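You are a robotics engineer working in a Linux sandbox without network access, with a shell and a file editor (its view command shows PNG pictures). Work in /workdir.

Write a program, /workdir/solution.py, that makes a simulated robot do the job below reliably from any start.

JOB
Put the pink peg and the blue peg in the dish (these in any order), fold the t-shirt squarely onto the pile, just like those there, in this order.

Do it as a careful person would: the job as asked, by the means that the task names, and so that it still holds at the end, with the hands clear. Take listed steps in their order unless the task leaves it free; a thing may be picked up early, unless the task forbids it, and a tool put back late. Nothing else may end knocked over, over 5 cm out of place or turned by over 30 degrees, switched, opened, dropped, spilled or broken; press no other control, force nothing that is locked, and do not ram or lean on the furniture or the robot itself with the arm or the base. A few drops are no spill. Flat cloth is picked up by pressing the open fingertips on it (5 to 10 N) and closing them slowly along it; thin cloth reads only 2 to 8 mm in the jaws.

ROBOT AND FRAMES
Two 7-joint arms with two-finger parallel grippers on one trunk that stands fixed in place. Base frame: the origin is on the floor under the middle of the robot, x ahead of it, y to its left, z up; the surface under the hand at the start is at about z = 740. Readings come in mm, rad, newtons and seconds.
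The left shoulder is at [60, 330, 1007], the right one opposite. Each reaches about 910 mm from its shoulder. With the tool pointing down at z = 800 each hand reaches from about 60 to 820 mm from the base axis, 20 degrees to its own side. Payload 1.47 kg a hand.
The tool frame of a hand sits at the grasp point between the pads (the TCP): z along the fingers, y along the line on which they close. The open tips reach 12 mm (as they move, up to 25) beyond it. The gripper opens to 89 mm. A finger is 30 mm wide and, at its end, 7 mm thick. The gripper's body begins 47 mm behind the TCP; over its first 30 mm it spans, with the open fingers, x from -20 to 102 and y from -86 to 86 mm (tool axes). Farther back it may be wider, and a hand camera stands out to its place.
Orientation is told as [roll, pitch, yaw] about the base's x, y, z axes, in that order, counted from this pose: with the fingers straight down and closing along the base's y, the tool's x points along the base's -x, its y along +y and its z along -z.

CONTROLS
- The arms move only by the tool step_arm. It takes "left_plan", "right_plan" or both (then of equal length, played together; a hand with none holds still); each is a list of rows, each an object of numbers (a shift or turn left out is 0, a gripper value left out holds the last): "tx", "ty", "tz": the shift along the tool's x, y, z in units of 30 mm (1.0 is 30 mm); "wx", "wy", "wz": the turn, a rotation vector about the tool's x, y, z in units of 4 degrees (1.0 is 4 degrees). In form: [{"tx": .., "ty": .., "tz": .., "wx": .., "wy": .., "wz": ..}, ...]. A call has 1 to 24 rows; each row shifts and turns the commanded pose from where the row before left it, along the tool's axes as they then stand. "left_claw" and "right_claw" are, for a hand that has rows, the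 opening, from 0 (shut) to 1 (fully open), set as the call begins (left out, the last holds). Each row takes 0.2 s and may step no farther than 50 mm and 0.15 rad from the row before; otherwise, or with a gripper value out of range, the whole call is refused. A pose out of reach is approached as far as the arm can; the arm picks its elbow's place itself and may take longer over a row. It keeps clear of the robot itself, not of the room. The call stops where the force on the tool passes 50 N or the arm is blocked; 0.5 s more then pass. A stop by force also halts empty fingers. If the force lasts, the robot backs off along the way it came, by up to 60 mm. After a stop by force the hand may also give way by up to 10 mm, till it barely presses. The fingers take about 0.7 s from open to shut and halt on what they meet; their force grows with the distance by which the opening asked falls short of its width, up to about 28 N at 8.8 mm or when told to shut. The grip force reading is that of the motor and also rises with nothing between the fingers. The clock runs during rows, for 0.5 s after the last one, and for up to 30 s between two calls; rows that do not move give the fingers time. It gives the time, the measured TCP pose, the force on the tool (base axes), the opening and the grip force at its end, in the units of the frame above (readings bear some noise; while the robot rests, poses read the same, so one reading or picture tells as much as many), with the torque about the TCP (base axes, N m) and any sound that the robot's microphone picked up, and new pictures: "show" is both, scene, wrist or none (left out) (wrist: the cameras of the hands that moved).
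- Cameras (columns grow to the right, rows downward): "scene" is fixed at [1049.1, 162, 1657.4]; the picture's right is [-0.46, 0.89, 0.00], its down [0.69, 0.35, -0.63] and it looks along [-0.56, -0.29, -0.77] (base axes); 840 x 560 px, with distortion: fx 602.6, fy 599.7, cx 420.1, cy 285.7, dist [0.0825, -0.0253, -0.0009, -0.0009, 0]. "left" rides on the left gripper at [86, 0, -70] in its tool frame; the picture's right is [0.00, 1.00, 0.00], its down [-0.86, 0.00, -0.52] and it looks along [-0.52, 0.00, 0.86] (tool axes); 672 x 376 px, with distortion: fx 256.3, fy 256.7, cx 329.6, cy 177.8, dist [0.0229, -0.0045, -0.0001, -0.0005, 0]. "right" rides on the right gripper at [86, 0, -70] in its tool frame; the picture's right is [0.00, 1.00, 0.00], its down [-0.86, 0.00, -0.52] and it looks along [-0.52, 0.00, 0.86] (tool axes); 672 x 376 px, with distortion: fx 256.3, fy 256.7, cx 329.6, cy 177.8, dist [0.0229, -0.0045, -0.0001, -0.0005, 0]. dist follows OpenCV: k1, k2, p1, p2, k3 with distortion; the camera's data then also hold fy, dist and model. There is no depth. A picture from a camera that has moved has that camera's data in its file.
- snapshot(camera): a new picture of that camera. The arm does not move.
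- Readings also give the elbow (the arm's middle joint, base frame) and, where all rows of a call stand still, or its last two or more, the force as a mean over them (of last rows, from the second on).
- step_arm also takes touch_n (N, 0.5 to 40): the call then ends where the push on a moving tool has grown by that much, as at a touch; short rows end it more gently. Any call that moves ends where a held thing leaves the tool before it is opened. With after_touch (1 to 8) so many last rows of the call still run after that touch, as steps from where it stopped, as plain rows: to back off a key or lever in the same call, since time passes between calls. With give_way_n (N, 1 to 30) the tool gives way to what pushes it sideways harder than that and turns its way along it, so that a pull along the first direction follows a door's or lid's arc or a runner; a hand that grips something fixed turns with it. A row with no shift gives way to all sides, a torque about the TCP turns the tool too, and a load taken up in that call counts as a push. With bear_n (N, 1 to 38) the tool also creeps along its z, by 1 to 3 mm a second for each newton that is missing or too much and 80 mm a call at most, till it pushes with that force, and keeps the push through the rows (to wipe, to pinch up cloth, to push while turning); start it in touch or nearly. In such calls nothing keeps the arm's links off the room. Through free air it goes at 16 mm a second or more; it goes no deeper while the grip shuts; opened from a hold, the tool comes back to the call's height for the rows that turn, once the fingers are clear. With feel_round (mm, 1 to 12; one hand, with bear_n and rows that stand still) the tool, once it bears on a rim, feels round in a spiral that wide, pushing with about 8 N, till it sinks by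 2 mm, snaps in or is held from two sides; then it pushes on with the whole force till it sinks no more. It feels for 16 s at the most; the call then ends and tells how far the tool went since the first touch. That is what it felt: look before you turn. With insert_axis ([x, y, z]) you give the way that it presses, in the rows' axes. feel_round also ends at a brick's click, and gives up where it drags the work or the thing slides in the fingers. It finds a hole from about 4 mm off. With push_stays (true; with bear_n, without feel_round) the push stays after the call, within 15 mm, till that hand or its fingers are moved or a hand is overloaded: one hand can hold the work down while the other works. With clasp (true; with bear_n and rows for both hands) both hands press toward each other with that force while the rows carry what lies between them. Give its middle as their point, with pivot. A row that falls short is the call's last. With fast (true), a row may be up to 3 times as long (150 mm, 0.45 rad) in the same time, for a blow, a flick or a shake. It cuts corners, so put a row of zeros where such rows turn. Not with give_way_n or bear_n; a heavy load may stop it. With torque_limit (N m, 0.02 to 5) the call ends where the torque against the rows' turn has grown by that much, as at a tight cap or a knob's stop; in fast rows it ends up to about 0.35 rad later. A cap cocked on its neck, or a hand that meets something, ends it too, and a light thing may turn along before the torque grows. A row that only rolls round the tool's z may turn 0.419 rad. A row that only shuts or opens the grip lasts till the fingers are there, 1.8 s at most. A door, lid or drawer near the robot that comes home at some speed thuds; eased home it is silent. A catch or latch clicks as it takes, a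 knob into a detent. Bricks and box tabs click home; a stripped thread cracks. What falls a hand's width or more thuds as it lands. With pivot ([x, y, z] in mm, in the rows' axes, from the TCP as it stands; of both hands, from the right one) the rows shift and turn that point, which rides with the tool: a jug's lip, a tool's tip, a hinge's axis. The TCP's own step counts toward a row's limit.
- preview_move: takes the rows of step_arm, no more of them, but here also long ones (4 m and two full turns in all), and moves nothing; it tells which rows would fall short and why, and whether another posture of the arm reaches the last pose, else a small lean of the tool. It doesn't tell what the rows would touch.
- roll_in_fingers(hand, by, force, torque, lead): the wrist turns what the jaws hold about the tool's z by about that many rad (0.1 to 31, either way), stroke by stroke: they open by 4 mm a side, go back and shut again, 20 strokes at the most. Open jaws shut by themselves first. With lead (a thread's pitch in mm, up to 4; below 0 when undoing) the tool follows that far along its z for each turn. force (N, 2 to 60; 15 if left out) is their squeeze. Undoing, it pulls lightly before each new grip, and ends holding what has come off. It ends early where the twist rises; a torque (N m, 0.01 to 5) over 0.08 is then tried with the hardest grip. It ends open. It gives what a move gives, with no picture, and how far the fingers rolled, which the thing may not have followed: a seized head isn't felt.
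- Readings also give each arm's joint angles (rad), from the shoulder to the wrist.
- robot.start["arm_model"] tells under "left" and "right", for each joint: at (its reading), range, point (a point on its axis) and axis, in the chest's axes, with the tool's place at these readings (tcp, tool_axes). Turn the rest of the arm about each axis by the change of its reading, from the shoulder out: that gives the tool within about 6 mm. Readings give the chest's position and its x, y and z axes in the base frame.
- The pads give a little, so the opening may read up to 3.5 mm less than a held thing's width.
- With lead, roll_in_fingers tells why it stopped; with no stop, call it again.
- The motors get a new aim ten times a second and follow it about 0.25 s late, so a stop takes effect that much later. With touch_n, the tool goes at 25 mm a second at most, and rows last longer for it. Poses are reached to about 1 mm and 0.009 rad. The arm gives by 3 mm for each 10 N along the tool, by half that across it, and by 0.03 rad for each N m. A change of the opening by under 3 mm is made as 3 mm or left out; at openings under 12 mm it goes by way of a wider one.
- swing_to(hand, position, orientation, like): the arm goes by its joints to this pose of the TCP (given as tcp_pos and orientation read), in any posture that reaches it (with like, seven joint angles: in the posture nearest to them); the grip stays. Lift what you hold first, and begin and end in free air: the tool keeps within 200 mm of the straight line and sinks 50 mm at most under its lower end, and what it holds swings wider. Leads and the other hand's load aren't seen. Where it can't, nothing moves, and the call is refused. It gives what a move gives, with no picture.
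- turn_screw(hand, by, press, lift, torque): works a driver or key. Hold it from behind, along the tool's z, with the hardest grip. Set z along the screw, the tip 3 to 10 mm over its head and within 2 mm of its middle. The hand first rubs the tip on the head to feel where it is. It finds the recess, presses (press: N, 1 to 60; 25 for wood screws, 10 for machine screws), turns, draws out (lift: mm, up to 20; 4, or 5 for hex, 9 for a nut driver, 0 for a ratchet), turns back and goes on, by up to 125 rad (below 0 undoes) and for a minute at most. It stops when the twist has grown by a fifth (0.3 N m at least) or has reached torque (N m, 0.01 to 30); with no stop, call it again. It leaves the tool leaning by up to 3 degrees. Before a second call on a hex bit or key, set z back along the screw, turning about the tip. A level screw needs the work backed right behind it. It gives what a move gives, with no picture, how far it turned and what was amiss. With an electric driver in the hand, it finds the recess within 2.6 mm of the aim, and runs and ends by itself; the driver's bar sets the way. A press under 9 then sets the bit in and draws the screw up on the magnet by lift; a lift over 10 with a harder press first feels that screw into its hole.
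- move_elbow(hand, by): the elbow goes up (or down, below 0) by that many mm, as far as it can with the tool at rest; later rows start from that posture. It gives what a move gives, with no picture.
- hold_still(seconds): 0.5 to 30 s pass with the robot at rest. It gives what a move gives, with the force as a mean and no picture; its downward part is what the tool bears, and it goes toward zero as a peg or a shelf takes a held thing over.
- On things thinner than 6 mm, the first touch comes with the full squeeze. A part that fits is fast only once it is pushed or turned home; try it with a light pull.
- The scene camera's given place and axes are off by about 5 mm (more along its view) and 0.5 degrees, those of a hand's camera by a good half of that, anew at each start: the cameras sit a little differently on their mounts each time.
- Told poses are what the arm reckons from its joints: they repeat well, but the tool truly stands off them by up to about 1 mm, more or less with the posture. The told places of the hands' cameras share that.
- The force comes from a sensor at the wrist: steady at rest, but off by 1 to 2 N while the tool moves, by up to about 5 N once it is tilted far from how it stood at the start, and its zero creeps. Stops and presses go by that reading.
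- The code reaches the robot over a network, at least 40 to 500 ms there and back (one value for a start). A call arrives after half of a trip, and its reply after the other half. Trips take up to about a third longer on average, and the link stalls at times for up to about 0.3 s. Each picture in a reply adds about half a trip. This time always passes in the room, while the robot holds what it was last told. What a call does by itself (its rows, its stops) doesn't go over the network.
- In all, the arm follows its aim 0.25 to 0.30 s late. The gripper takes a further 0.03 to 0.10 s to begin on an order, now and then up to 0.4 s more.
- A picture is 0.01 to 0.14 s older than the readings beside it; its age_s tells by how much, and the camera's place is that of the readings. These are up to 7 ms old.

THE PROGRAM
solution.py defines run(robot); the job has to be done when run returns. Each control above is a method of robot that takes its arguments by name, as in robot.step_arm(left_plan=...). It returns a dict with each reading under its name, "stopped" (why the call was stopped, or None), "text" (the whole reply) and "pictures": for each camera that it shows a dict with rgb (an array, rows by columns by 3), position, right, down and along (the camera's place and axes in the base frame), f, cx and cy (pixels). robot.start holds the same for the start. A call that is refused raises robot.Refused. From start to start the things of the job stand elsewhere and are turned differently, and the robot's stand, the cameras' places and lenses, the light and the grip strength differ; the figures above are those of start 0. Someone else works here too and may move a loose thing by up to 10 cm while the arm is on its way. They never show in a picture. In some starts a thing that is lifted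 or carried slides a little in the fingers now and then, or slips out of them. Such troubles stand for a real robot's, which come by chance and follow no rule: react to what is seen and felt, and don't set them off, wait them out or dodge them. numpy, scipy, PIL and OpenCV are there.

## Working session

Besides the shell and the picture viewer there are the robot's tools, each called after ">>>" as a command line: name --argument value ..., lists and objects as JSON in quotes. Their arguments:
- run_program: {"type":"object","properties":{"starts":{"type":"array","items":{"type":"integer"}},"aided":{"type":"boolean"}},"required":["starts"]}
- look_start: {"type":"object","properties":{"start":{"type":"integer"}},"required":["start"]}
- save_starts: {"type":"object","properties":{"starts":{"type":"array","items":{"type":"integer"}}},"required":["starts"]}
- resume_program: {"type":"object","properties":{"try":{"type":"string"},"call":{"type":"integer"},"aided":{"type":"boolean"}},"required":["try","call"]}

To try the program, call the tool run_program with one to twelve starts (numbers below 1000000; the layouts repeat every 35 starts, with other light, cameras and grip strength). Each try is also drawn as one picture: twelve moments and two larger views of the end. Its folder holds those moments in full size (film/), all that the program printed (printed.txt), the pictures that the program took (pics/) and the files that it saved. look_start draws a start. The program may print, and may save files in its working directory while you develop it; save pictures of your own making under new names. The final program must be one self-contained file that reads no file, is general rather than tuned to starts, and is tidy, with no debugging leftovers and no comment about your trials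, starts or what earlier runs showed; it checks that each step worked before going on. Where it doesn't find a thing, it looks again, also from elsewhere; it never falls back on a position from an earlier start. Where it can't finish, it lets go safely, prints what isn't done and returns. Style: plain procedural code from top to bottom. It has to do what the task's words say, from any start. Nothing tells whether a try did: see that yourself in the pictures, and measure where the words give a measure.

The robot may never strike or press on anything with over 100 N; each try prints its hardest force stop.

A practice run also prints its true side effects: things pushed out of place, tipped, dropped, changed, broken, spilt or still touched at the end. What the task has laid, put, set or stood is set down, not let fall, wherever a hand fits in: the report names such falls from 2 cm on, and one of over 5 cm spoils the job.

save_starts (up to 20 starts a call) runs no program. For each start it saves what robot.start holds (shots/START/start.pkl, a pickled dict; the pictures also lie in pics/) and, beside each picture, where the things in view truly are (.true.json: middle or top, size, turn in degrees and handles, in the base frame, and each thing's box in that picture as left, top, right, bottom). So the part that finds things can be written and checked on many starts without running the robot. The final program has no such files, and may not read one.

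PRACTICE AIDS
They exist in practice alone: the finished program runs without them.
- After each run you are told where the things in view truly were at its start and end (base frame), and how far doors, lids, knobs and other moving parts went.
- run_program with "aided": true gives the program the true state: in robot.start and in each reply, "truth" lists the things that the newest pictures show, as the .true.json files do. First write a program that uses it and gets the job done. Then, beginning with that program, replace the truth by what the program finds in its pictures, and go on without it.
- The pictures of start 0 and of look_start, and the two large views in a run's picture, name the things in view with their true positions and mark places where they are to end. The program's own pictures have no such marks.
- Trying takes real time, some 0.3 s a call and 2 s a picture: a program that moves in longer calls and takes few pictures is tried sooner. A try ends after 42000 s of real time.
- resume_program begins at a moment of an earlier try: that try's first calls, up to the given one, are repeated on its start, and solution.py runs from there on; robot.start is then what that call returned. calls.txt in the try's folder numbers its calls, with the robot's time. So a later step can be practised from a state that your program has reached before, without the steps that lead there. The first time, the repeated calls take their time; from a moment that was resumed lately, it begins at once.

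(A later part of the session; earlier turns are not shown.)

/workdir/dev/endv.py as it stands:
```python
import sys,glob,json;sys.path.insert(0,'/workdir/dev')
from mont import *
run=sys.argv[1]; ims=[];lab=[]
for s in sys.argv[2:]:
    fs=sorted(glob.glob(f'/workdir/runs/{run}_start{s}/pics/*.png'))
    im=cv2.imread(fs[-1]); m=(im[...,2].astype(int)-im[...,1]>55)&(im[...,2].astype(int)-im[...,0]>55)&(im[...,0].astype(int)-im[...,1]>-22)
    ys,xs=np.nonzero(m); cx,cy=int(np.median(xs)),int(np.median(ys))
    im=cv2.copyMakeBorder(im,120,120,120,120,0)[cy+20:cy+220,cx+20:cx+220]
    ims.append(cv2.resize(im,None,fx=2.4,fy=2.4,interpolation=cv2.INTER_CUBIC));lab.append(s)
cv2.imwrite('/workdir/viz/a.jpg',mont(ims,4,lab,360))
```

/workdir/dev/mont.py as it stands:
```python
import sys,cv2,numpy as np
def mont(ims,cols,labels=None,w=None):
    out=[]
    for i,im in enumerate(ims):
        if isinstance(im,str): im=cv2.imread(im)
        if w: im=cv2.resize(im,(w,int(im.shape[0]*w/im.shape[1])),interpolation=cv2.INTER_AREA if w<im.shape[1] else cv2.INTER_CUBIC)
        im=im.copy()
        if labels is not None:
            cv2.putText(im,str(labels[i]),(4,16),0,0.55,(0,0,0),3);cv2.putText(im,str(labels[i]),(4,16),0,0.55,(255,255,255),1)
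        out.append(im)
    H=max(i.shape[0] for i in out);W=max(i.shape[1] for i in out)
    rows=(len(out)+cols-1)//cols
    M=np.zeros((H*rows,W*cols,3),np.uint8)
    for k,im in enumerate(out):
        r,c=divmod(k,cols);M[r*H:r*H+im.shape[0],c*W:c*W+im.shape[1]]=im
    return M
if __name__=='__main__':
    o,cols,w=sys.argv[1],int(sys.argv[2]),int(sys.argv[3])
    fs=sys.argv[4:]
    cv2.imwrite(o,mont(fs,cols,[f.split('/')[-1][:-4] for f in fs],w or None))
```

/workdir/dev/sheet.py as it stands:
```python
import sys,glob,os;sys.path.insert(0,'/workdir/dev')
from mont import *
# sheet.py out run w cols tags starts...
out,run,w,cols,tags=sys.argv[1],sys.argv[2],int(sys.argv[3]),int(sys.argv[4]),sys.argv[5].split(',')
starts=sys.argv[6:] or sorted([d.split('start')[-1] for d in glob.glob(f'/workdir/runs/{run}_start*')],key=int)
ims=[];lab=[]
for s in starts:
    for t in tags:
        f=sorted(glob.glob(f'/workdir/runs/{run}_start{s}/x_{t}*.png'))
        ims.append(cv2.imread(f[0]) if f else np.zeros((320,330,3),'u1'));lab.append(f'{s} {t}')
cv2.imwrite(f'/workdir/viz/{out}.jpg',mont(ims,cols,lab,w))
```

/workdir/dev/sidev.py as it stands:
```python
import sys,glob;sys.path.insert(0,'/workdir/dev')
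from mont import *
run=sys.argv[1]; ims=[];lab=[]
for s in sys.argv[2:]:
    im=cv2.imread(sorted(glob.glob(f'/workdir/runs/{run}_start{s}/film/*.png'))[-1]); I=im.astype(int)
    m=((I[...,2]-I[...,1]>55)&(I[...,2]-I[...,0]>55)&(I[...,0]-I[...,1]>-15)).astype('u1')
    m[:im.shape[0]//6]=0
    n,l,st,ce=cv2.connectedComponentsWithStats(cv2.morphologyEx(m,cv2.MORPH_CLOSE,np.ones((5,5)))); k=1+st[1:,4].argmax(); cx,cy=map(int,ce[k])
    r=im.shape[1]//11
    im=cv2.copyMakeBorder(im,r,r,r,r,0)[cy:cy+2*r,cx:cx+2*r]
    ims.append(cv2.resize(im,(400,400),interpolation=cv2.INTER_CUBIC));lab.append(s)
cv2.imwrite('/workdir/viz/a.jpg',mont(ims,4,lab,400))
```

>>> run_program --starts '[422,453,446,440,436,459,468,486,495,549,567,607]' --aided true

```text
start 422: the program ran to its end; ended at 333 s after 184 calls; force stops 0; side effects: none; picture: runs/015_start422/film.png
truly, at the start (base frame, mm): pink peg middle [363.0, 238.0, 754.0], turned 170.0 degrees; line dish top [559.0, 244.0, 744.0], turned -65.0 degrees; blue peg middle [350.0, 170.0, 754.0], turned 170.0 degrees; red t-shirt middle [706.0, -469.0, 772.0], its own corners (two of the hem, then the upper outer ends) [[628.0, -483.0, 741.0], [699.0, -466.0, 741.0], [767.0, -561.0, 741.0], [643.0, -399.0, 741.0]], the middle of its top edge [792.0, -482.0, 745.0], 21% lying open; wooden mat middle [357.0, 204.0, 743.0], turned 170.0 degrees; folded yellow t-shirt middle [340.0, -440.0, 771.0], turned -93.0 degrees; folded blue t-shirt middle [350.0, -441.0, 750.0], turned -96.0 degrees; dish middle [559.0, 244.0, 760.0], turned -65.0 degrees
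truly, at the end (base frame, mm): pink peg middle [541.0, 234.0, 752.0], turned 115.0 degrees; line dish top [556.0, 243.0, 744.0], turned -65.0 degrees; blue peg middle [568.0, 248.0, 752.0], turned 114.0 degrees; red t-shirt middle [323.0, -439.0, 797.0], its own corners (two of the hem, then the upper outer ends) [[440.0, -355.0, 791.0], [397.0, -492.0, 799.0], [362.0, -530.0, 798.0], [278.0, -411.0, 793.0]], the middle of its top edge [446.0, -413.0, 783.0], 29% lying open; folded yellow t-shirt middle [340.0, -440.0, 771.0], turned -93.0 degrees; folded blue t-shirt middle [350.0, -441.0, 750.0], turned -96.0 degrees

start 453: the program ran to its end; ended at 440 s after 236 calls; force stops 0; side effects: none; picture: runs/015_start453/film.png
truly, at the start (base frame, mm): pink peg middle [279.0, 323.0, 754.0], turned -116.0 degrees; line dish top [490.0, 335.0, 744.0], turned -95.0 degrees; blue peg middle [342.0, 293.0, 754.0], turned -116.0 degrees; red t-shirt middle [730.0, -404.0, 772.0], its own corners (two of the hem, then the upper outer ends) [[654.0, -425.0, 741.0], [723.0, -402.0, 741.0], [799.0, -490.0, 741.0], [660.0, -340.0, 741.0]], the middle of its top edge [817.0, -408.0, 745.0], 20% lying open; dish middle [490.0, 335.0, 760.0], turned -95.0 degrees; wooden mat middle [311.0, 308.0, 743.0], turned -116.0 degrees; folded yellow t-shirt middle [375.0, -276.0, 771.0], turned -110.0 degrees; folded blue t-shirt middle [384.0, -272.0, 750.0], turned -113.0 degrees
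truly, at the end (base frame, mm): pink peg middle [279.0, 323.0, 754.0], turned -116.0 degrees; line dish top [492.0, 335.0, 744.0], turned -95.0 degrees; blue peg middle [508.0, 333.0, 752.0], turned -95.0 degrees; red t-shirt middle [368.0, -278.0, 797.0], its own corners (two of the hem, then the upper outer ends) [[464.0, -281.0, 789.0], [433.0, -350.0, 793.0], [366.0, -323.0, 802.0], [384.0, -226.0, 794.0]], the middle of its top edge [484.0, -317.0, 778.0], 27% lying open; dish middle [492.0, 335.0, 760.0], turned -95.0 degrees
Not done: the pink peg is not in the dish.

start 446: the program ran to its end; ended at 410 s after 206 calls; force stops 0; side effects: none; picture: runs/015_start446/film.png
truly, at the start (base frame, mm): pink peg middle [376.0, 519.0, 754.0], turned 36.0 degrees; line dish top [547.0, 572.0, 744.0], turned -76.0 degrees; blue peg middle [335.0, 576.0, 754.0], turned 36.0 degrees; red t-shirt middle [640.0, -160.0, 772.0], its own corners (two of the hem, then the upper outer ends) [[564.0, -182.0, 741.0], [633.0, -158.0, 741.0], [710.0, -245.0, 741.0], [570.0, -97.0, 741.0]], the middle of its top edge [727.0, -164.0, 745.0], 21% lying open; dish middle [547.0, 572.0, 760.0], turned -76.0 degrees; wooden mat middle [355.0, 547.0, 743.0], turned 36.0 degrees; folded yellow t-shirt middle [331.0, -109.0, 771.0], turned -82.0 degrees; folded blue t-shirt middle [342.0, -99.0, 750.0], turned -85.0 degrees
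truly, at the end (base frame, mm): pink peg middle [533.0, 570.0, 752.0], turned 104.0 degrees; line dish top [548.0, 572.0, 744.0], turned -76.0 degrees; blue peg middle [562.0, 578.0, 752.0], turned 105.0 degrees; red t-shirt middle [318.0, -98.0, 796.0], its own corners (two of the hem, then the upper outer ends) [[393.0, -55.0, 786.0], [386.0, -131.0, 797.0], [318.0, -159.0, 791.0], [337.0, -66.0, 798.0]], the middle of its top edge [444.0, -67.0, 781.0], 29% lying open; wooden mat middle [356.0, 547.0, 743.0], turned 36.0 degrees; dish middle [548.0, 572.0, 760.0], turned -76.0 degrees

start 440: the program ran to its end; ended at 323 s after 187 calls; force stops 0; side effects: none; picture: runs/015_start440/film.png
truly, at the start (base frame, mm): pink peg middle [398.0, 335.0, 754.0], turned 83.0 degrees; line dish top [579.0, 305.0, 744.0], turned -94.0 degrees; blue peg middle [329.0, 344.0, 754.0], turned 83.0 degrees; red t-shirt middle [735.0, -440.0, 772.0], its own corners (two of the hem, then the upper outer ends) [[661.0, -469.0, 741.0], [728.0, -439.0, 741.0], [813.0, -518.0, 741.0], [659.0, -384.0, 741.0]], the middle of its top edge [822.0, -435.0, 745.0], 21% lying open; wooden mat middle [364.0, 340.0, 743.0], turned 83.0 degrees; folded yellow t-shirt middle [430.0, -371.0, 771.0], turned -117.0 degrees; dish middle [579.0, 305.0, 760.0], turned -94.0 degrees; folded blue t-shirt middle [439.0, -368.0, 750.0], turned -120.0 degrees
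truly, at the end (base frame, mm): pink peg middle [565.0, 308.0, 752.0], turned 86.0 degrees; line dish top [580.0, 305.0, 744.0], turned -94.0 degrees; blue peg middle [594.0, 305.0, 752.0], turned 86.0 degrees; red t-shirt middle [419.0, -369.0, 796.0], its own corners (two of the hem, then the upper outer ends) [[515.0, -360.0, 786.0], [454.0, -441.0, 786.0], [456.0, -382.0, 802.0], [440.0, -328.0, 798.0]], the middle of its top edge [522.0, -437.0, 783.0], 31% lying open; folded yellow t-shirt middle [430.0, -371.0, 771.0], turned -117.0 degrees; folded blue t-shirt middle [439.0, -368.0, 750.0], turned -120.0 degrees; wooden mat middle [364.0, 340.0, 743.0], turned 83.0 degrees

start 436: the program ran to its end; ended at 371 s after 198 calls; force stops 0; side effects: none; picture: runs/015_start436/film.png
truly, at the start (base frame, mm): pink peg middle [335.0, 284.0, 754.0], turned 29.0 degrees; line dish top [489.0, 312.0, 744.0], turned -82.0 degrees; blue peg middle [301.0, 345.0, 754.0], turned 29.0 degrees; red t-shirt middle [682.0, -352.0, 772.0], its own corners (two of the hem, then the upper outer ends) [[605.0, -332.0, 741.0], [677.0, -346.0, 741.0], [699.0, -461.0, 741.0], [653.0, -262.0, 741.0]], the middle of its top edge [755.0, -399.0, 745.0], 21% lying open; dish middle [489.0, 312.0, 760.0], turned -82.0 degrees; wooden mat middle [318.0, 315.0, 743.0], turned 29.0 degrees; folded yellow t-shirt middle [361.0, -293.0, 771.0], turned -85.0 degrees; folded blue t-shirt middle [373.0, -286.0, 750.0], turned -87.0 degrees
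truly, at the end (base frame, mm): pink peg middle [475.0, 307.0, 752.0], turned -82.0 degrees; line dish top [489.0, 312.0, 744.0], turned -82.0 degrees; blue peg middle [502.0, 312.0, 752.0], turned -81.0 degrees; red t-shirt middle [346.0, -295.0, 797.0], its own corners (two of the hem, then the upper outer ends) [[422.0, -254.0, 789.0], [417.0, -322.0, 794.0], [358.0, -310.0, 792.0], [349.0, -257.0, 799.0]], the middle of its top edge [464.0, -286.0, 783.0], 28% lying open

start 459: the program ran to its end; ended at 345 s after 205 calls; force stops 0; side effects: none; picture: runs/015_start459/film.png
truly, at the start (base frame, mm): pink peg middle [306.0, 341.0, 754.0], turned -177.0 degrees; line dish top [520.0, 401.0, 744.0], turned -79.0 degrees; blue peg middle [310.0, 271.0, 754.0], turned -177.0 degrees; red t-shirt middle [705.0, -361.0, 772.0], its own corners (two of the hem, then the upper outer ends) [[627.0, -376.0, 741.0], [698.0, -358.0, 741.0], [767.0, -452.0, 741.0], [640.0, -292.0, 741.0]], the middle of its top edge [791.0, -372.0, 745.0], 20% lying open; wooden mat middle [308.0, 306.0, 743.0], turned -177.0 degrees; dish middle [520.0, 401.0, 760.0], turned -79.0 degrees; folded yellow t-shirt middle [374.0, -331.0, 771.0], turned -112.0 degrees; folded blue t-shirt middle [383.0, -327.0, 750.0], turned -114.0 degrees
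truly, at the end (base frame, mm): pink peg middle [504.0, 396.0, 752.0], turned 101.0 degrees; line dish top [519.0, 400.0, 744.0], turned -79.0 degrees; blue peg middle [534.0, 400.0, 752.0], turned 100.0 degrees; red t-shirt middle [357.0, -322.0, 797.0], its own corners (two of the hem, then the upper outer ends) [[461.0, -328.0, 784.0], [430.0, -368.0, 787.0], [333.0, -373.0, 793.0], [369.0, -267.0, 804.0]], the middle of its top edge [462.0, -372.0, 783.0], 28% lying open; dish middle [519.0, 400.0, 760.0], turned -79.0 degrees; folded yellow t-shirt middle [374.0, -331.0, 771.0], turned -112.0 degrees; folded blue t-shirt middle [383.0, -327.0, 750.0], turned -114.0 degrees

start 468: the program ran to its end; ended at 342 s after 188 calls; force stops 0; side effects: none; picture: runs/015_start468/film.png
truly, at the start (base frame, mm): pink peg middle [338.0, 221.0, 754.0], turned -9.0 degrees; line dish top [540.0, 284.0, 744.0], turned -118.0 degrees; blue peg middle [348.0, 290.0, 754.0], turned -9.0 degrees; red t-shirt middle [748.0, -454.0, 772.0], its own corners (two of the hem, then the upper outer ends) [[671.0, -434.0, 741.0], [743.0, -448.0, 741.0], [765.0, -563.0, 741.0], [719.0, -364.0, 741.0]], the middle of its top edge [821.0, -501.0, 745.0], 20% lying open; folded yellow t-shirt middle [417.0, -333.0, 771.0], turned -112.0 degrees; folded blue t-shirt middle [426.0, -329.0, 750.0], turned -114.0 degrees; wooden mat middle [343.0, 255.0, 743.0], turned -9.0 degrees; dish middle [540.0, 284.0, 760.0], turned -118.0 degrees
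truly, at the end (base frame, mm): pink peg middle [525.0, 295.0, 752.0], turned 61.0 degrees; line dish top [538.0, 285.0, 744.0], turned -118.0 degrees; blue peg middle [551.0, 281.0, 752.0], turned 62.0 degrees; red t-shirt middle [405.0, -323.0, 797.0], its own corners (two of the hem, then the upper outer ends) [[510.0, -279.0, 787.0], [453.0, -412.0, 786.0], [409.0, -388.0, 802.0], [408.0, -329.0, 793.0]], the middle of its top edge [530.0, -348.0, 783.0], 30% lying open; folded yellow t-shirt middle [417.0, -333.0, 771.0], turned -112.0 degrees; folded blue t-shirt middle [426.0, -329.0, 750.0], turned -114.0 degrees

start 486: the program ran to its end; ended at 359 s after 184 calls; force stops 0; side effects: none; picture: runs/015_start486/film.png
truly, at the start (base frame, mm): pink peg middle [295.0, 736.0, 754.0], turned -85.0 degrees; line dish top [521.0, 771.0, 744.0], turned -91.0 degrees; blue peg middle [365.0, 743.0, 754.0], turned -85.0 degrees; red t-shirt middle [666.0, 8.0, 772.0], its own corners (two of the hem, then the upper outer ends) [[590.0, 30.0, 741.0], [661.0, 13.0, 741.0], [679.0, -102.0, 741.0], [641.0, 99.0, 741.0]], the middle of its top edge [737.0, -42.0, 745.0], 21% lying open; folded yellow t-shirt middle [378.0, 53.0, 771.0], turned -114.0 degrees; folded blue t-shirt middle [387.0, 58.0, 750.0], turned -117.0 degrees; wooden mat middle [330.0, 740.0, 743.0], turned -85.0 degrees
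truly, at the end (base frame, mm): pink peg middle [506.0, 772.0, 752.0], turned -90.0 degrees; line dish top [521.0, 771.0, 744.0], turned -91.0 degrees; blue peg middle [536.0, 774.0, 752.0], turned -91.0 degrees; red t-shirt middle [378.0, 51.0, 796.0], its own corners (two of the hem, then the upper outer ends) [[455.0, 72.0, 785.0], [422.0, 1.0, 788.0], [392.0, -35.0, 783.0], [406.0, 42.0, 808.0]], the middle of its top edge [481.0, -11.0, 776.0], 32% lying open; wooden mat middle [330.0, 740.0, 743.0], turned -85.0 degrees; dish middle [521.0, 771.0, 760.0], turned -91.0 degrees

start 495: the program ran to its end; ended at 333 s after 187 calls; force stops 0; side effects: none; picture: runs/015_start495/film.png
truly, at the start (base frame, mm): pink peg middle [375.0, 213.0, 754.0], turned 64.0 degrees; line dish top [553.0, 301.0, 744.0], turned -69.0 degrees; blue peg middle [312.0, 243.0, 754.0], turned 64.0 degrees; red t-shirt middle [731.0, -472.0, 772.0], its own corners (two of the hem, then the upper outer ends) [[652.0, -478.0, 741.0], [724.0, -469.0, 741.0], [781.0, -571.0, 741.0], [676.0, -396.0, 741.0]], the middle of its top edge [815.0, -494.0, 745.0], 20% lying open; folded yellow t-shirt middle [403.0, -331.0, 771.0], turned -87.0 degrees; folded blue t-shirt middle [415.0, -325.0, 750.0], turned -89.0 degrees; wooden mat middle [344.0, 228.0, 743.0], turned 64.0 degrees; dish middle [553.0, 301.0, 760.0], turned -69.0 degrees
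truly, at the end (base frame, mm): pink peg middle [535.0, 290.0, 752.0], turned -71.0 degrees; line dish top [551.0, 301.0, 744.0], turned -70.0 degrees; blue peg middle [566.0, 301.0, 752.0], turned -69.0 degrees; red t-shirt middle [399.0, -328.0, 797.0], its own corners (two of the hem, then the upper outer ends) [[483.0, -286.0, 793.0], [506.0, -326.0, 801.0], [390.0, -376.0, 790.0], [424.0, -301.0, 798.0]], the middle of its top edge [491.0, -321.0, 798.0], 26% lying open; folded yellow t-shirt middle [403.0, -331.0, 771.0], turned -87.0 degrees; folded blue t-shirt middle [415.0, -325.0, 750.0], turned -89.0 degrees

start 549: the program ran to its end; ended at 388 s after 201 calls; force stops 0; side effects: none; picture: runs/015_start549/film.png
truly, at the start (base frame, mm): pink peg middle [267.0, 218.0, 754.0], turned -89.0 degrees; line dish top [457.0, 294.0, 744.0], turned 96.0 degrees; blue peg middle [337.0, 219.0, 754.0], turned -89.0 degrees; red t-shirt middle [687.0, -444.0, 772.0], its own corners (two of the hem, then the upper outer ends) [[608.0, -452.0, 741.0], [680.0, -441.0, 741.0], [740.0, -541.0, 741.0], [629.0, -369.0, 741.0]], the middle of its top edge [771.0, -464.0, 745.0], 21% lying open; folded yellow t-shirt middle [364.0, -353.0, 771.0], turned -80.0 degrees; folded blue t-shirt middle [375.0, -341.0, 750.0], turned -83.0 degrees; wooden mat middle [302.0, 219.0, 743.0], turned -89.0 degrees; dish middle [457.0, 294.0, 760.0], turned 96.0 degrees
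truly, at the end (base frame, mm): pink peg middle [438.0, 291.0, 752.0], turned -85.0 degrees; line dish top [455.0, 294.0, 744.0], turned 95.0 degrees; blue peg middle [468.0, 292.0, 752.0], turned -84.0 degrees; red t-shirt middle [333.0, -309.0, 788.0], its own corners (two of the hem, then the upper outer ends) [[438.0, -347.0, 797.0], [500.0, -337.0, 783.0], [258.0, -276.0, 793.0], [249.0, -251.0, 754.0]], the middle of its top edge [260.0, -224.0, 742.0], 33% lying open; folded yellow t-shirt middle [364.0, -353.0, 771.0], turned -80.0 degrees; folded blue t-shirt middle [375.0, -341.0, 750.0], turned -83.0 degrees
Not done: the t-shirt is not folded onto the pile; laying it squarely on the pile failed.

start 567: the program ran to its end; ended at 374 s after 205 calls; force stops 0; side effects: none; picture: runs/015_start567/film.png
truly, at the start (base frame, mm): pink peg middle [349.0, 325.0, 754.0], turned -32.0 degrees; line dish top [574.0, 369.0, 744.0], turned -87.0 degrees; blue peg middle [386.0, 384.0, 754.0], turned -32.0 degrees; red t-shirt middle [748.0, -443.0, 772.0], its own corners (two of the hem, then the upper outer ends) [[670.0, -431.0, 741.0], [742.0, -438.0, 741.0], [776.0, -550.0, 741.0], [710.0, -357.0, 741.0]], the middle of its top edge [825.0, -483.0, 745.0], 21% lying open; wooden mat middle [367.0, 355.0, 743.0], turned -32.0 degrees; folded yellow t-shirt middle [449.0, -283.0, 771.0], turned -101.0 degrees; dish middle [574.0, 369.0, 760.0], turned -87.0 degrees; folded blue t-shirt middle [458.0, -285.0, 750.0], turned -104.0 degrees
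truly, at the end (base frame, mm): pink peg middle [558.0, 369.0, 752.0], turned 92.0 degrees; line dish top [574.0, 369.0, 744.0], turned -87.0 degrees; blue peg middle [587.0, 372.0, 752.0], turned 92.0 degrees; red t-shirt middle [436.0, -286.0, 800.0], its own corners (two of the hem, then the upper outer ends) [[529.0, -349.0, 783.0], [522.0, -294.0, 797.0], [387.0, -308.0, 803.0], [431.0, -271.0, 805.0]], the middle of its top edge [525.0, -305.0, 815.0], 23% lying open; wooden mat middle [367.0, 355.0, 743.0], turned -32.0 degrees; dish middle [574.0, 369.0, 760.0], turned -87.0 degrees

start 607: the program ran to its end; ended at 352 s after 205 calls; force stops 0; side effects: none; picture: runs/015_start607/film.png
truly, at the start (base frame, mm): pink peg middle [416.0, 350.0, 754.0], turned 31.0 degrees; line dish top [609.0, 297.0, 744.0], turned -103.0 degrees; blue peg middle [380.0, 410.0, 754.0], turned 31.0 degrees; red t-shirt middle [761.0, -373.0, 772.0], its own corners (two of the hem, then the upper outer ends) [[682.0, -371.0, 741.0], [754.0, -368.0, 741.0], [802.0, -475.0, 741.0], [712.0, -292.0, 741.0]], the middle of its top edge [843.0, -402.0, 745.0], 20% lying open; wooden mat middle [398.0, 380.0, 743.0], turned 31.0 degrees; folded yellow t-shirt middle [431.0, -332.0, 771.0], turned -98.0 degrees; dish middle [609.0, 297.0, 760.0], turned -103.0 degrees; folded blue t-shirt middle [441.0, -336.0, 750.0], turned -101.0 degrees
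truly, at the end (base frame, mm): pink peg middle [593.0, 301.0, 752.0], turned 78.0 degrees; line dish top [609.0, 297.0, 744.0], turned -103.0 degrees; blue peg middle [623.0, 294.0, 752.0], turned 75.0 degrees; red t-shirt middle [394.0, -341.0, 802.0], its own corners (two of the hem, then the upper outer ends) [[338.0, -414.0, 748.0], [478.0, -355.0, 783.0], [355.0, -331.0, 796.0], [391.0, -277.0, 802.0]], the middle of its top edge [492.0, -356.0, 785.0], 25% lying open; wooden mat middle [399.0, 380.0, 743.0], turned 31.0 degrees; folded yellow t-shirt middle [431.0, -332.0, 771.0], turned -98.0 degrees; folded blue t-shirt middle [441.0, -336.0, 750.0], turned -101.0 degrees
Not done: the t-shirt is not folded onto the pile; laying it squarely on the pile failed.
```

```bash
cd /workdir; rm -f viz/a.jpg; python dev/endv.py 015 422 453 446 440 436 459 468 486 495 549 567 607; cp viz/a.jpg viz/b.jpg; python dev/sidev.py 015 422 453 446 440 436 459 468 486 495 549 567 607; for s in 422 453 446 440 436 459 468 486 495 549 567 607; do echo == $s; grep -E "^(END)" runs/015_start$s/log.txt | cut -c1-150; done
```

```text
== 422
END [-107.7, -106.5] [121.6, 102.3] [-87, -95, -96, -99, -103, -106, -103, -98] [102, 99, 99, 98, 99, 97, 96, 95] 828.0 [340.0, -440.0, 771.0] -93.0
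== 453
END [-100.2, -95.0] [123.8, 92.3] [-93, -91, -92, -89, -91, -94, -94, -90] [87, 91, 91, 89, 88, 86, 85, 82] 822.0 [375.0, -276.0, 771.0] -110.0
== 446
END [-109.4, -86.3] [128.2, 115.1] [-74, -81, -82, -85, -84, -81, -77, -68] [99, 102, 105, 109, 111, 113, 114, 113] 823.0 [331.0, -109.0, 771.0] -82.0
END [-109.4, -86.3] [128.2, 115.1] [-74, -81, -82, -85, -84, -81, -77, -68] [99, 102, 105, 109, 112, 113, 114, 113] 823.0 [331.0, -109.0, 771.0] -82.0
== 440
END [-114.5, -113.6] [127.0, 97.5] [-88, -93, -98, -101, -105, -108, -112, -112] [94, 94, 93, 94, 93, 94, 96, 94] 816.0 [430.0, -371.0, 771.0] -117.0
== 436
END [-115.3, -97.5] [118.0, 98.1] [-85, -88, -90, -92, -94, -96, -96, -92] [97, 95, 97, 97, 97, 96, 95, 93] 819.0 [362.0, -294.0, 771.0] -85.0
== 459
END [-113.0, -99.9] [112.8, 108.4] [-90, -92, -95, -98, -98, -99, -98, -95] [108, 100, 99, 99, 95, 96, 92, 88] 820.0 [374.0, -331.0, 771.0] -112.0
== 468
END [-111.3, -99.3] [127.9, 110.0] [-98, -97, -94, -96, -98, -98, -93, -85] [103, 104, 104, 107, 107, 108, 110, 106] 823.0 [417.0, -333.0, 771.0] -112
== 486
END [-104.6, -126.1] [128.8, 105.1] [-75, -84, -90, -94, -99, -104, -110, -114] [94, 101, 104, 102, 102, 104, 103, 102] 818.0 [378.0, 53.0, 771.0] -11
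== 495
END [-102.0, -96.8] [122.3, 95.4] [-94, -95, -92, -89, -87, -84, -79, -74] [84, 86, 89, 92, 95, 94, 92, 93] 822.0 [403.0, -331.0, 771.0] -87.0
== 549
END [-111.9, -85.3] [127.9, 164.5] [-22, -44, -55, -67, -74, -80, -81, -82] [164, 155, 153, 154, 162, 155, 150, 82] 836.0 [364.0, -353.0, 771.0] -80.0
END [-137.8, -77.4] [136.0, 149.6] [-22, -46, -61, -65, -66, -69, -71, -72] [128, 140, 143, 146, 142, 133, 89, 88] 839.0 [364.0, -353.0, 771.0] -80.0
== 567
END [-90.6, -90.4] [124.3, 107.7] [-73, -78, -84, -88, -90, -88, -87, -84] [41, 106, 104, 102, 97, 93, 89, 88] 828.0 [449.0, -283.0, 771.0] -101.0
END [-96.5, -99.8] [98.8, 102.6] [-95, -95, -97, -99, -98, -84, -81, -82] [84, 98, 102, 102, 100, 101, 99, 95] 840.0 [436.0, -269.0, 771.0] -107.0
== 607
END [-74.7, -85.8] [144.0, 114.7] [0, -83, -84, -84, -83, -82, -81, -79] [0, 114, 110, 111, 104, 101, 96, 90] 823.0 [432.0, -332.0, 771.0] -98.0
END [-120.5, -107.9] [85.7, 104.2] [-105, -106, -107, -106, -103, -99, -92, -81] [83, 100, 103, 101, 98, 96, 93, 86] 832.0 [431.0, -332.0, 771.0] -98.
```

View /workdir/viz/b.jpg

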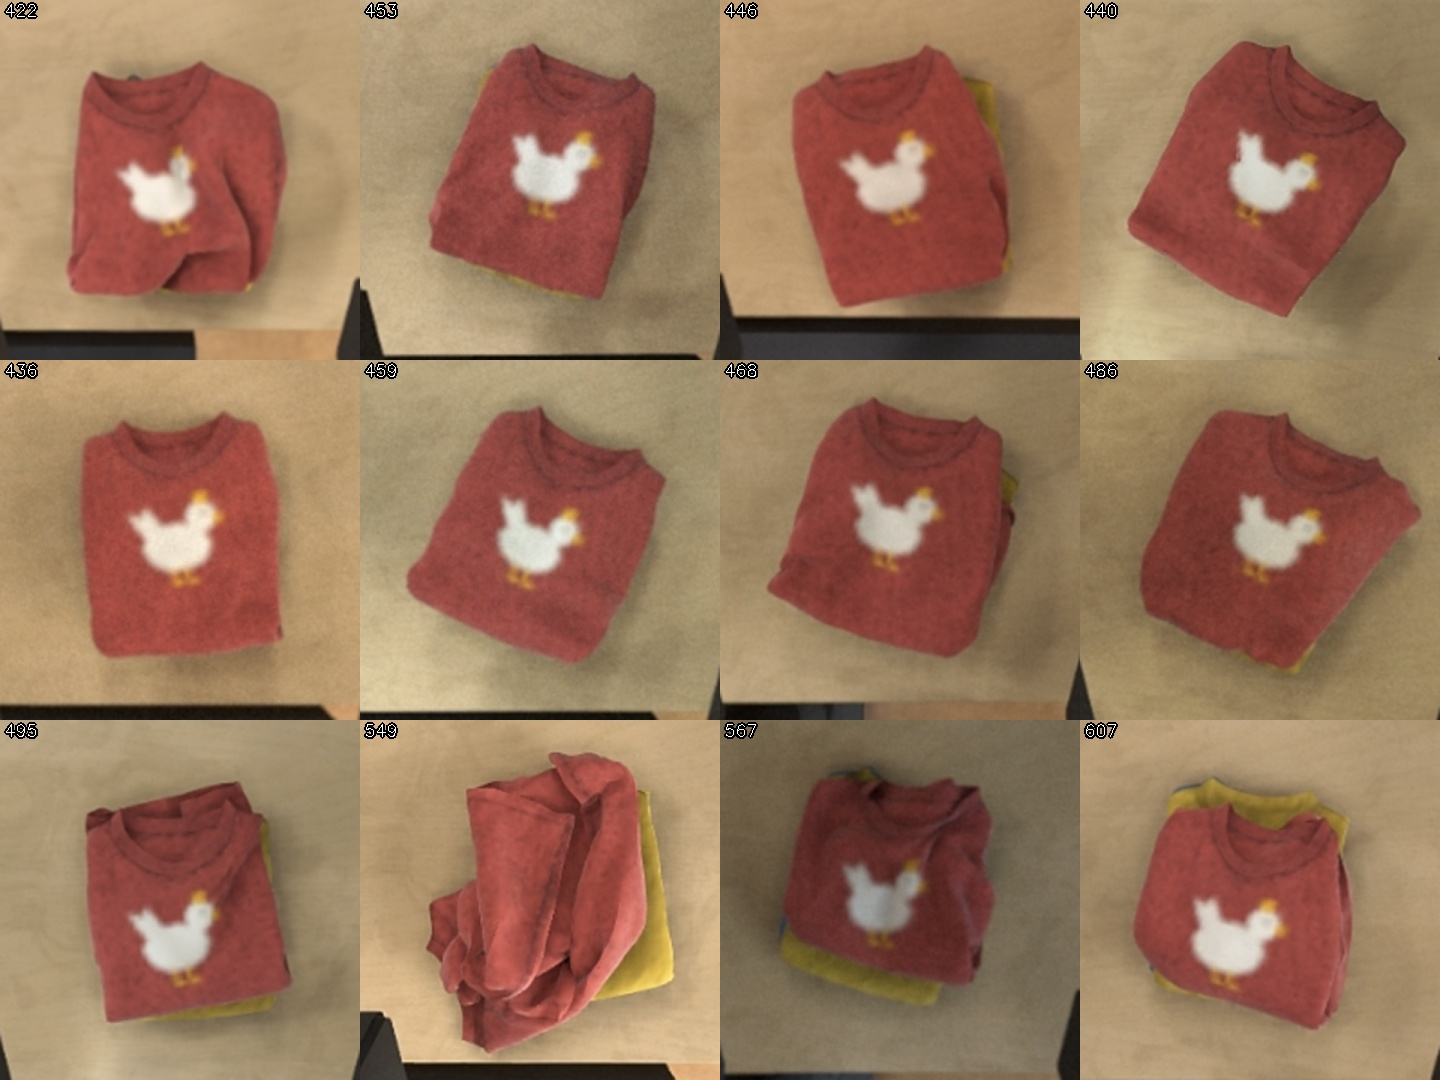

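View /workdir/viz/a.jpg

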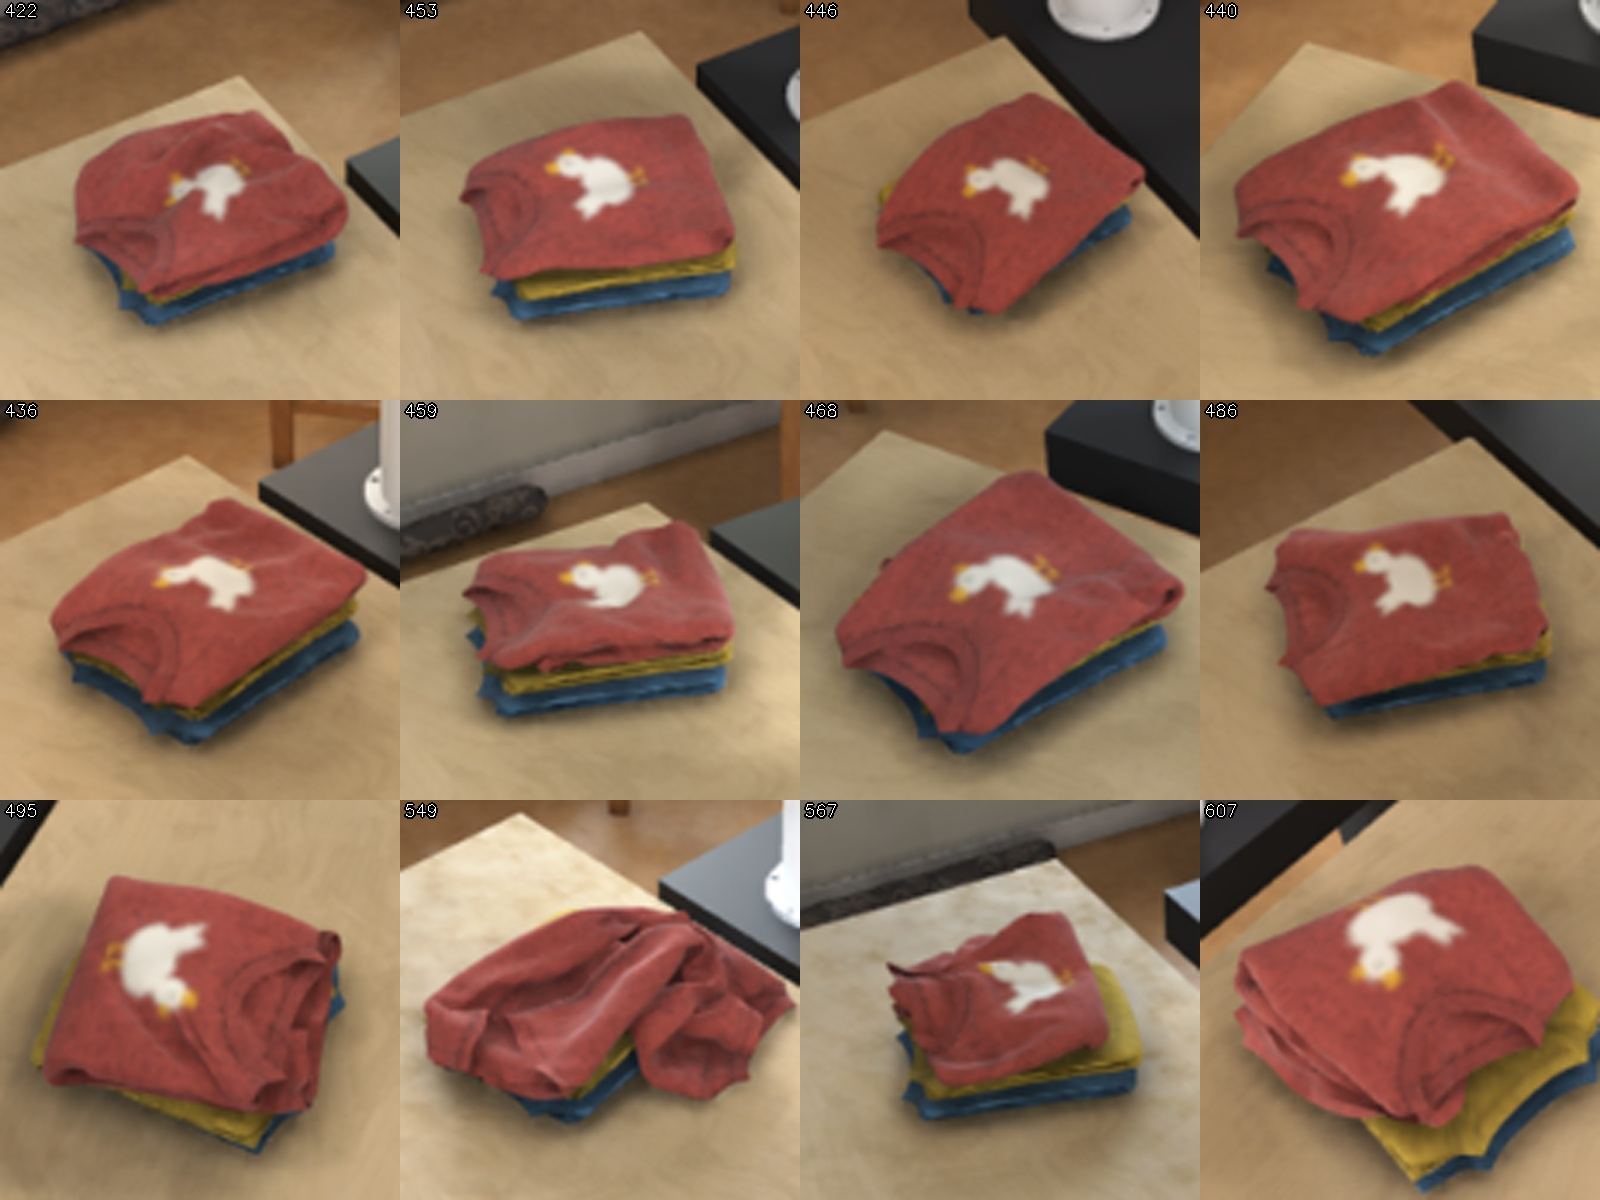

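```bash
cd /workdir && rm -f viz/a.jpg; python dev/sheet.py a 015 260 7 flat,sider2,sider3,sidel2,sidel3,fold,pile 422 453 446 440 436 495 567; head -50 runs/015_start453/log.txt | cut -c1-170
```

```text
#1 swin t=3.8 real=6  
#2 swin t=7.4 real=5  
#3 snap t=7.4 real=2  PIC
#4 snap t=7.4 real=2  PIC
#5 step t=10.1 real=3 l [415, 400, 1220, 0, 31, 0] F[0.1, -0.7, -0.8] w35.2  
#6 swin t=12.3 real=3  
#7 snap t=12.3 real=2  PIC
#8 swin t=15.0 real=4  
#9 step t=16.5 real=2 l [428, 334, 1220, 0, 31, 0] F[0.2, -0.9, -0.1] w88.8  
#10 snap t=16.5 real=1  PIC
#11 snap t=16.5 real=2  PIC
#12 step t=19.4 real=3 l [428, 334, 1220, 0, 31, 0] F[0.2, -0.6, -0.1] w34.8  
#13 swin t=21.6 real=4  
#14 snap t=21.6 real=1  PIC
#15 swin t=24.9 real=4  
#16 step t=27.3 real=4 l [429, 333, 1220, 0, 31, 0] F[0.1, -0.7, -0.2] w88.8  
#17 snap t=27.3 real=1  PIC
#18 snap t=27.3 real=1  PIC
#19 step t=29.8 real=2 l [429, 333, 1220, 0, 31, 0] F[0.2, -0.6, -0.3] w34.8  
#20 swin t=31.9 real=3  
#21 snap t=31.9 real=2  PIC
#22 swin t=35.3 real=4  
#23 step t=37.6 real=3 l [429, 333, 1220, 0, 31, 0] F[0.2, -1.0, -0.6] w88.8  
#24 snap t=37.6 real=2  PIC
#25 snap t=37.6 real=1  PIC
#26 step t=40.4 real=2 l [429, 333, 1220, 0, 31, 0] F[0.1, -0.9, -0.6] w34.5  
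#27 swin t=42.4 real=3  
#28 snap t=42.4 real=1  PIC
#29 swin t=45.1 real=3  
#30 step t=46.6 real=2 l [428, 332, 1220, 0, 31, 0] F[0.2, -0.4, -0.5] w88.8  
#31 snap t=46.6 real=1  PIC
#32 snap t=46.6 real=2  PIC
#33 step t=49.3 real=2 l [428, 332, 1220, 0, 31, 0] F[0.0, -0.5, -0.5] w34.8  
#34 swin t=51.7 real=4  
#35 snap t=51.7 real=1  PIC
#36 swin t=54.3 real=3  
#37 step t=55.8 real=2 l [429, 334, 1220, 0, 31, 0] F[0.3, -0.3, -0.9] w88.8  
#38 snap t=55.8 real=1  PIC
#39 snap t=55.8 real=1  PIC
#40 snap t=55.8 real=1  PIC
#41 snap t=55.8 real=1  PIC
#42 step t=59.4 real=2 l [429, 334, 1220, 0, 31, 0] F[0.4, -0.5, -0.9] w34.8  
#43 swin t=62.0 real=4  
#44 snap t=62.0 real=1  PIC
PEG blue [347.6, 297.2] 63.4 102.2 18.1 [342.0, 293.0, 754.0] -116.0
#45 step t=64.0 real=2 l [347, 297, 795, 63, 0, 0] F[0.1, -0.1, -0.2] w34.8  
#46 step t=66.2 real=4 l [348, 297, 771, 63, 0, 0] F[-0.2, 0.4, 1.0] w34.8 stopped in row 7 (left hand): the force on the tool changed by as much as was asked; the comman
#47 step t=67.4 real=3 l [348, 297, 772, 63, 0, 0] F[0.0, 0.0, -0.3] w34.8  
#48 step t=68.8 real=2 l [348, 297, 773, 63, 0, 0] F[0.3, 0.1, 0.0] w16.0  
#49 step t=70.3 real=3 l [348, 297, 883, 64, 0, 0] F[0.0, -0.1, -0.1] w16.0  
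```

View /workdir/viz/a.jpg

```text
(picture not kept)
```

```bash
cd /workdir && rm -f viz/a.jpg; python dev/sheet.py a 015 260 7 flat,sider2,sider3,sidel2,sidel3,fold,pile 459 468 486 549 607; ls runs/015_start453/pics | head -8; python - <<'E'
import cv2,glob,sys
sys.path.insert(0,'dev')
from mont import *
f=sorted(glob.glob('runs/015_start453/pics/*.png'))
cv2.imwrite('viz/b.jpg',mont([f[4],f[5]],2,[x[-14:] for x in (f[4],f[5])]))
E
for s in 459 468 486 549 607; do echo == $s; grep -E "^(SIDE|STRIP)" runs/015_start$s/log.txt | cut -c1-200; done
```

```text
000_left.json
000_left.png
000_right.json
000_right.png
000_scene.json
000_scene.png
004_left.json
004_left.png
== 459
SIDE -1 2 True [-96.0, 189.0] [484.0, 69.0] 0.0 [108, 183, 191, 159, 159, 159, 157] [79, 89, 99, 107, 119, 131, 153] 775.0
SIDE -1 3 True [194.0, 145.8] [484.0, 65.0] -1.7 [103, 181, 191, 159, 158, 158, 158] [78, 88, 88, 83, 79, 73, 65] 775.0
SIDE 1 2 True [-52.6, 184.0] [484.0, 65.0] -1.7 [83, 85, 89, 99, 108, 120, 132] [76, 86, 88, 83, 79, 73, 63] 773.0
SIDE 1 3 True [207.6, 126.9] [484.0, 66.3] -0.7 [83, 86, 88, 83, 76, 71, 65] [74, 85, 87, 82, 79, 72, 63] 780.0
STRIP [484.0, 66.7] -1.2 -207.0 224.0 59.8 -60.5 [204.8, 205.2]
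== 468
SIDE -1 2 True [-94.8, 192.6] [545.7, 35.6] 9.3 [116, 185, 203, 160, 161, 161, 159] [82, 91, 99, 107, 117, 126, 140] 776.0
SIDE -1 3 True [196.8, 139.7] [546.7, 29.1] 8.0 [110, 189, 207, 160, 160, 162, 159] [79, 89, 89, 85, 78, 70, 61] 775.0
SIDE 1 2 True [-95.2, 197.2] [547.4, 23.9] 9.7 [87, 93, 95, 101, 109, 119, 131] [70, 85, 88, 85, 77, 69, 61] 779.0
SIDE 1 3 True [204.8, 124.9] [548.1, 20.1] 7.3 [85, 94, 96, 94, 85, 83, 77] [72, 83, 87, 84, 78, 70, 59] 779.0
STRIP [547.5, 24.5] 7.0 -206.1 228.8 75.6 -57.4 [216.5, 212.5]
== 486
SIDE -1 2 True [-119.5, 181.1] [486.7, 379.5] -25.8 [108, 190, 201, 159, 158, 158, 158] [72, 87, 100, 111, 125, 136, 156] 782.0
SIDE -1 3 True [193.5, 147.2] [485.0, 376.0] -26.9 [105, 191, 202, 158, 159, 158, 157] [70, 80, 74, 74, 70, 67, 66] 779.0
SIDE 1 2 True [-97.8, 204.1] [483.4, 372.9] -25.8 [97, 98, 101, 107, 113, 117, 126] [65, 78, 73, 74, 72, 67, 66] 780.0
SIDE 1 3 True [204.1, 115.9] [482.6, 371.4] -28.8 [88, 97, 99, 96, 87, 80, 73] [66, 78, 79, 73, 72, 70, 63] 780.0
STRIP [487.2, 379.7] -28.9 -202.7 226.3 60.6 -71.4 [216.8, 209.7]
== 549
SIDE -1 2 True [-96.7, 183.2] [509.7, -8.7] 25.6 [128, 228, 204, 160, 160, 160, 160] [86, 87, 90, 96, 104, 111, 117] 773.0
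SIDE -1 3 True [194.7, 106.0] [510.1, -9.5] 25.6 [124, 228, 204, 160, 161, 160, 159] [85, 89, 94, 97, 96, 94, 90] 773.0
SIDE 1 2 True [-123.6, 219.6] [510.4, -10.2] 25.9 [80, 82, 87, 93, 101, 106, 115] [85, 89, 94, 97, 97, 93, 90] 778.0
SIDE 1 3 True [201.8, 105.5] [510.0, -9.3] 25.8 [80, 82, 87, 89, 79, 77, 70] [86, 90, 95, 96, 97, 95, 89] 778.0
STRIP [511.8, -13.0] 25.6 -214.9 224.0 71.3 -81.6 [212.5, 218.1]
== 607
SIDE -1 2 True [-86.2, 192.7] [498.5, 43.5] -10.6 [113, 181, 197, 161, 162, 160, 156] [78, 87, 93, 102, 110, 119, 132] 775.0
SIDE -1 3 True [196.2, 124.8] [497.6, 38.7] -11.8 [115, 183, 197, 162, 162, 159, 157] [78, 86, 91, 96, 90, 86, 77] 775.0
SIDE 1 2 True [-57.2, 190.2] [497.6, 38.8] -11.4 [83, 85, 85, 92, 101, 107, 117] [71, 84, 90, 96, 91, 85, 77] 782.0
SIDE 1 3 True [207.5, 108.3] [498.1, 41.4] -11.6 [80, 83, 82, 84, 74, 71, 66] [75, 86, 91, 95, 91, 85, 74] 782.0
STRIP [496.9, 35.5] -14.1 -207.1 226.0 80.7 -56.6 [212.0, 223.4]
```

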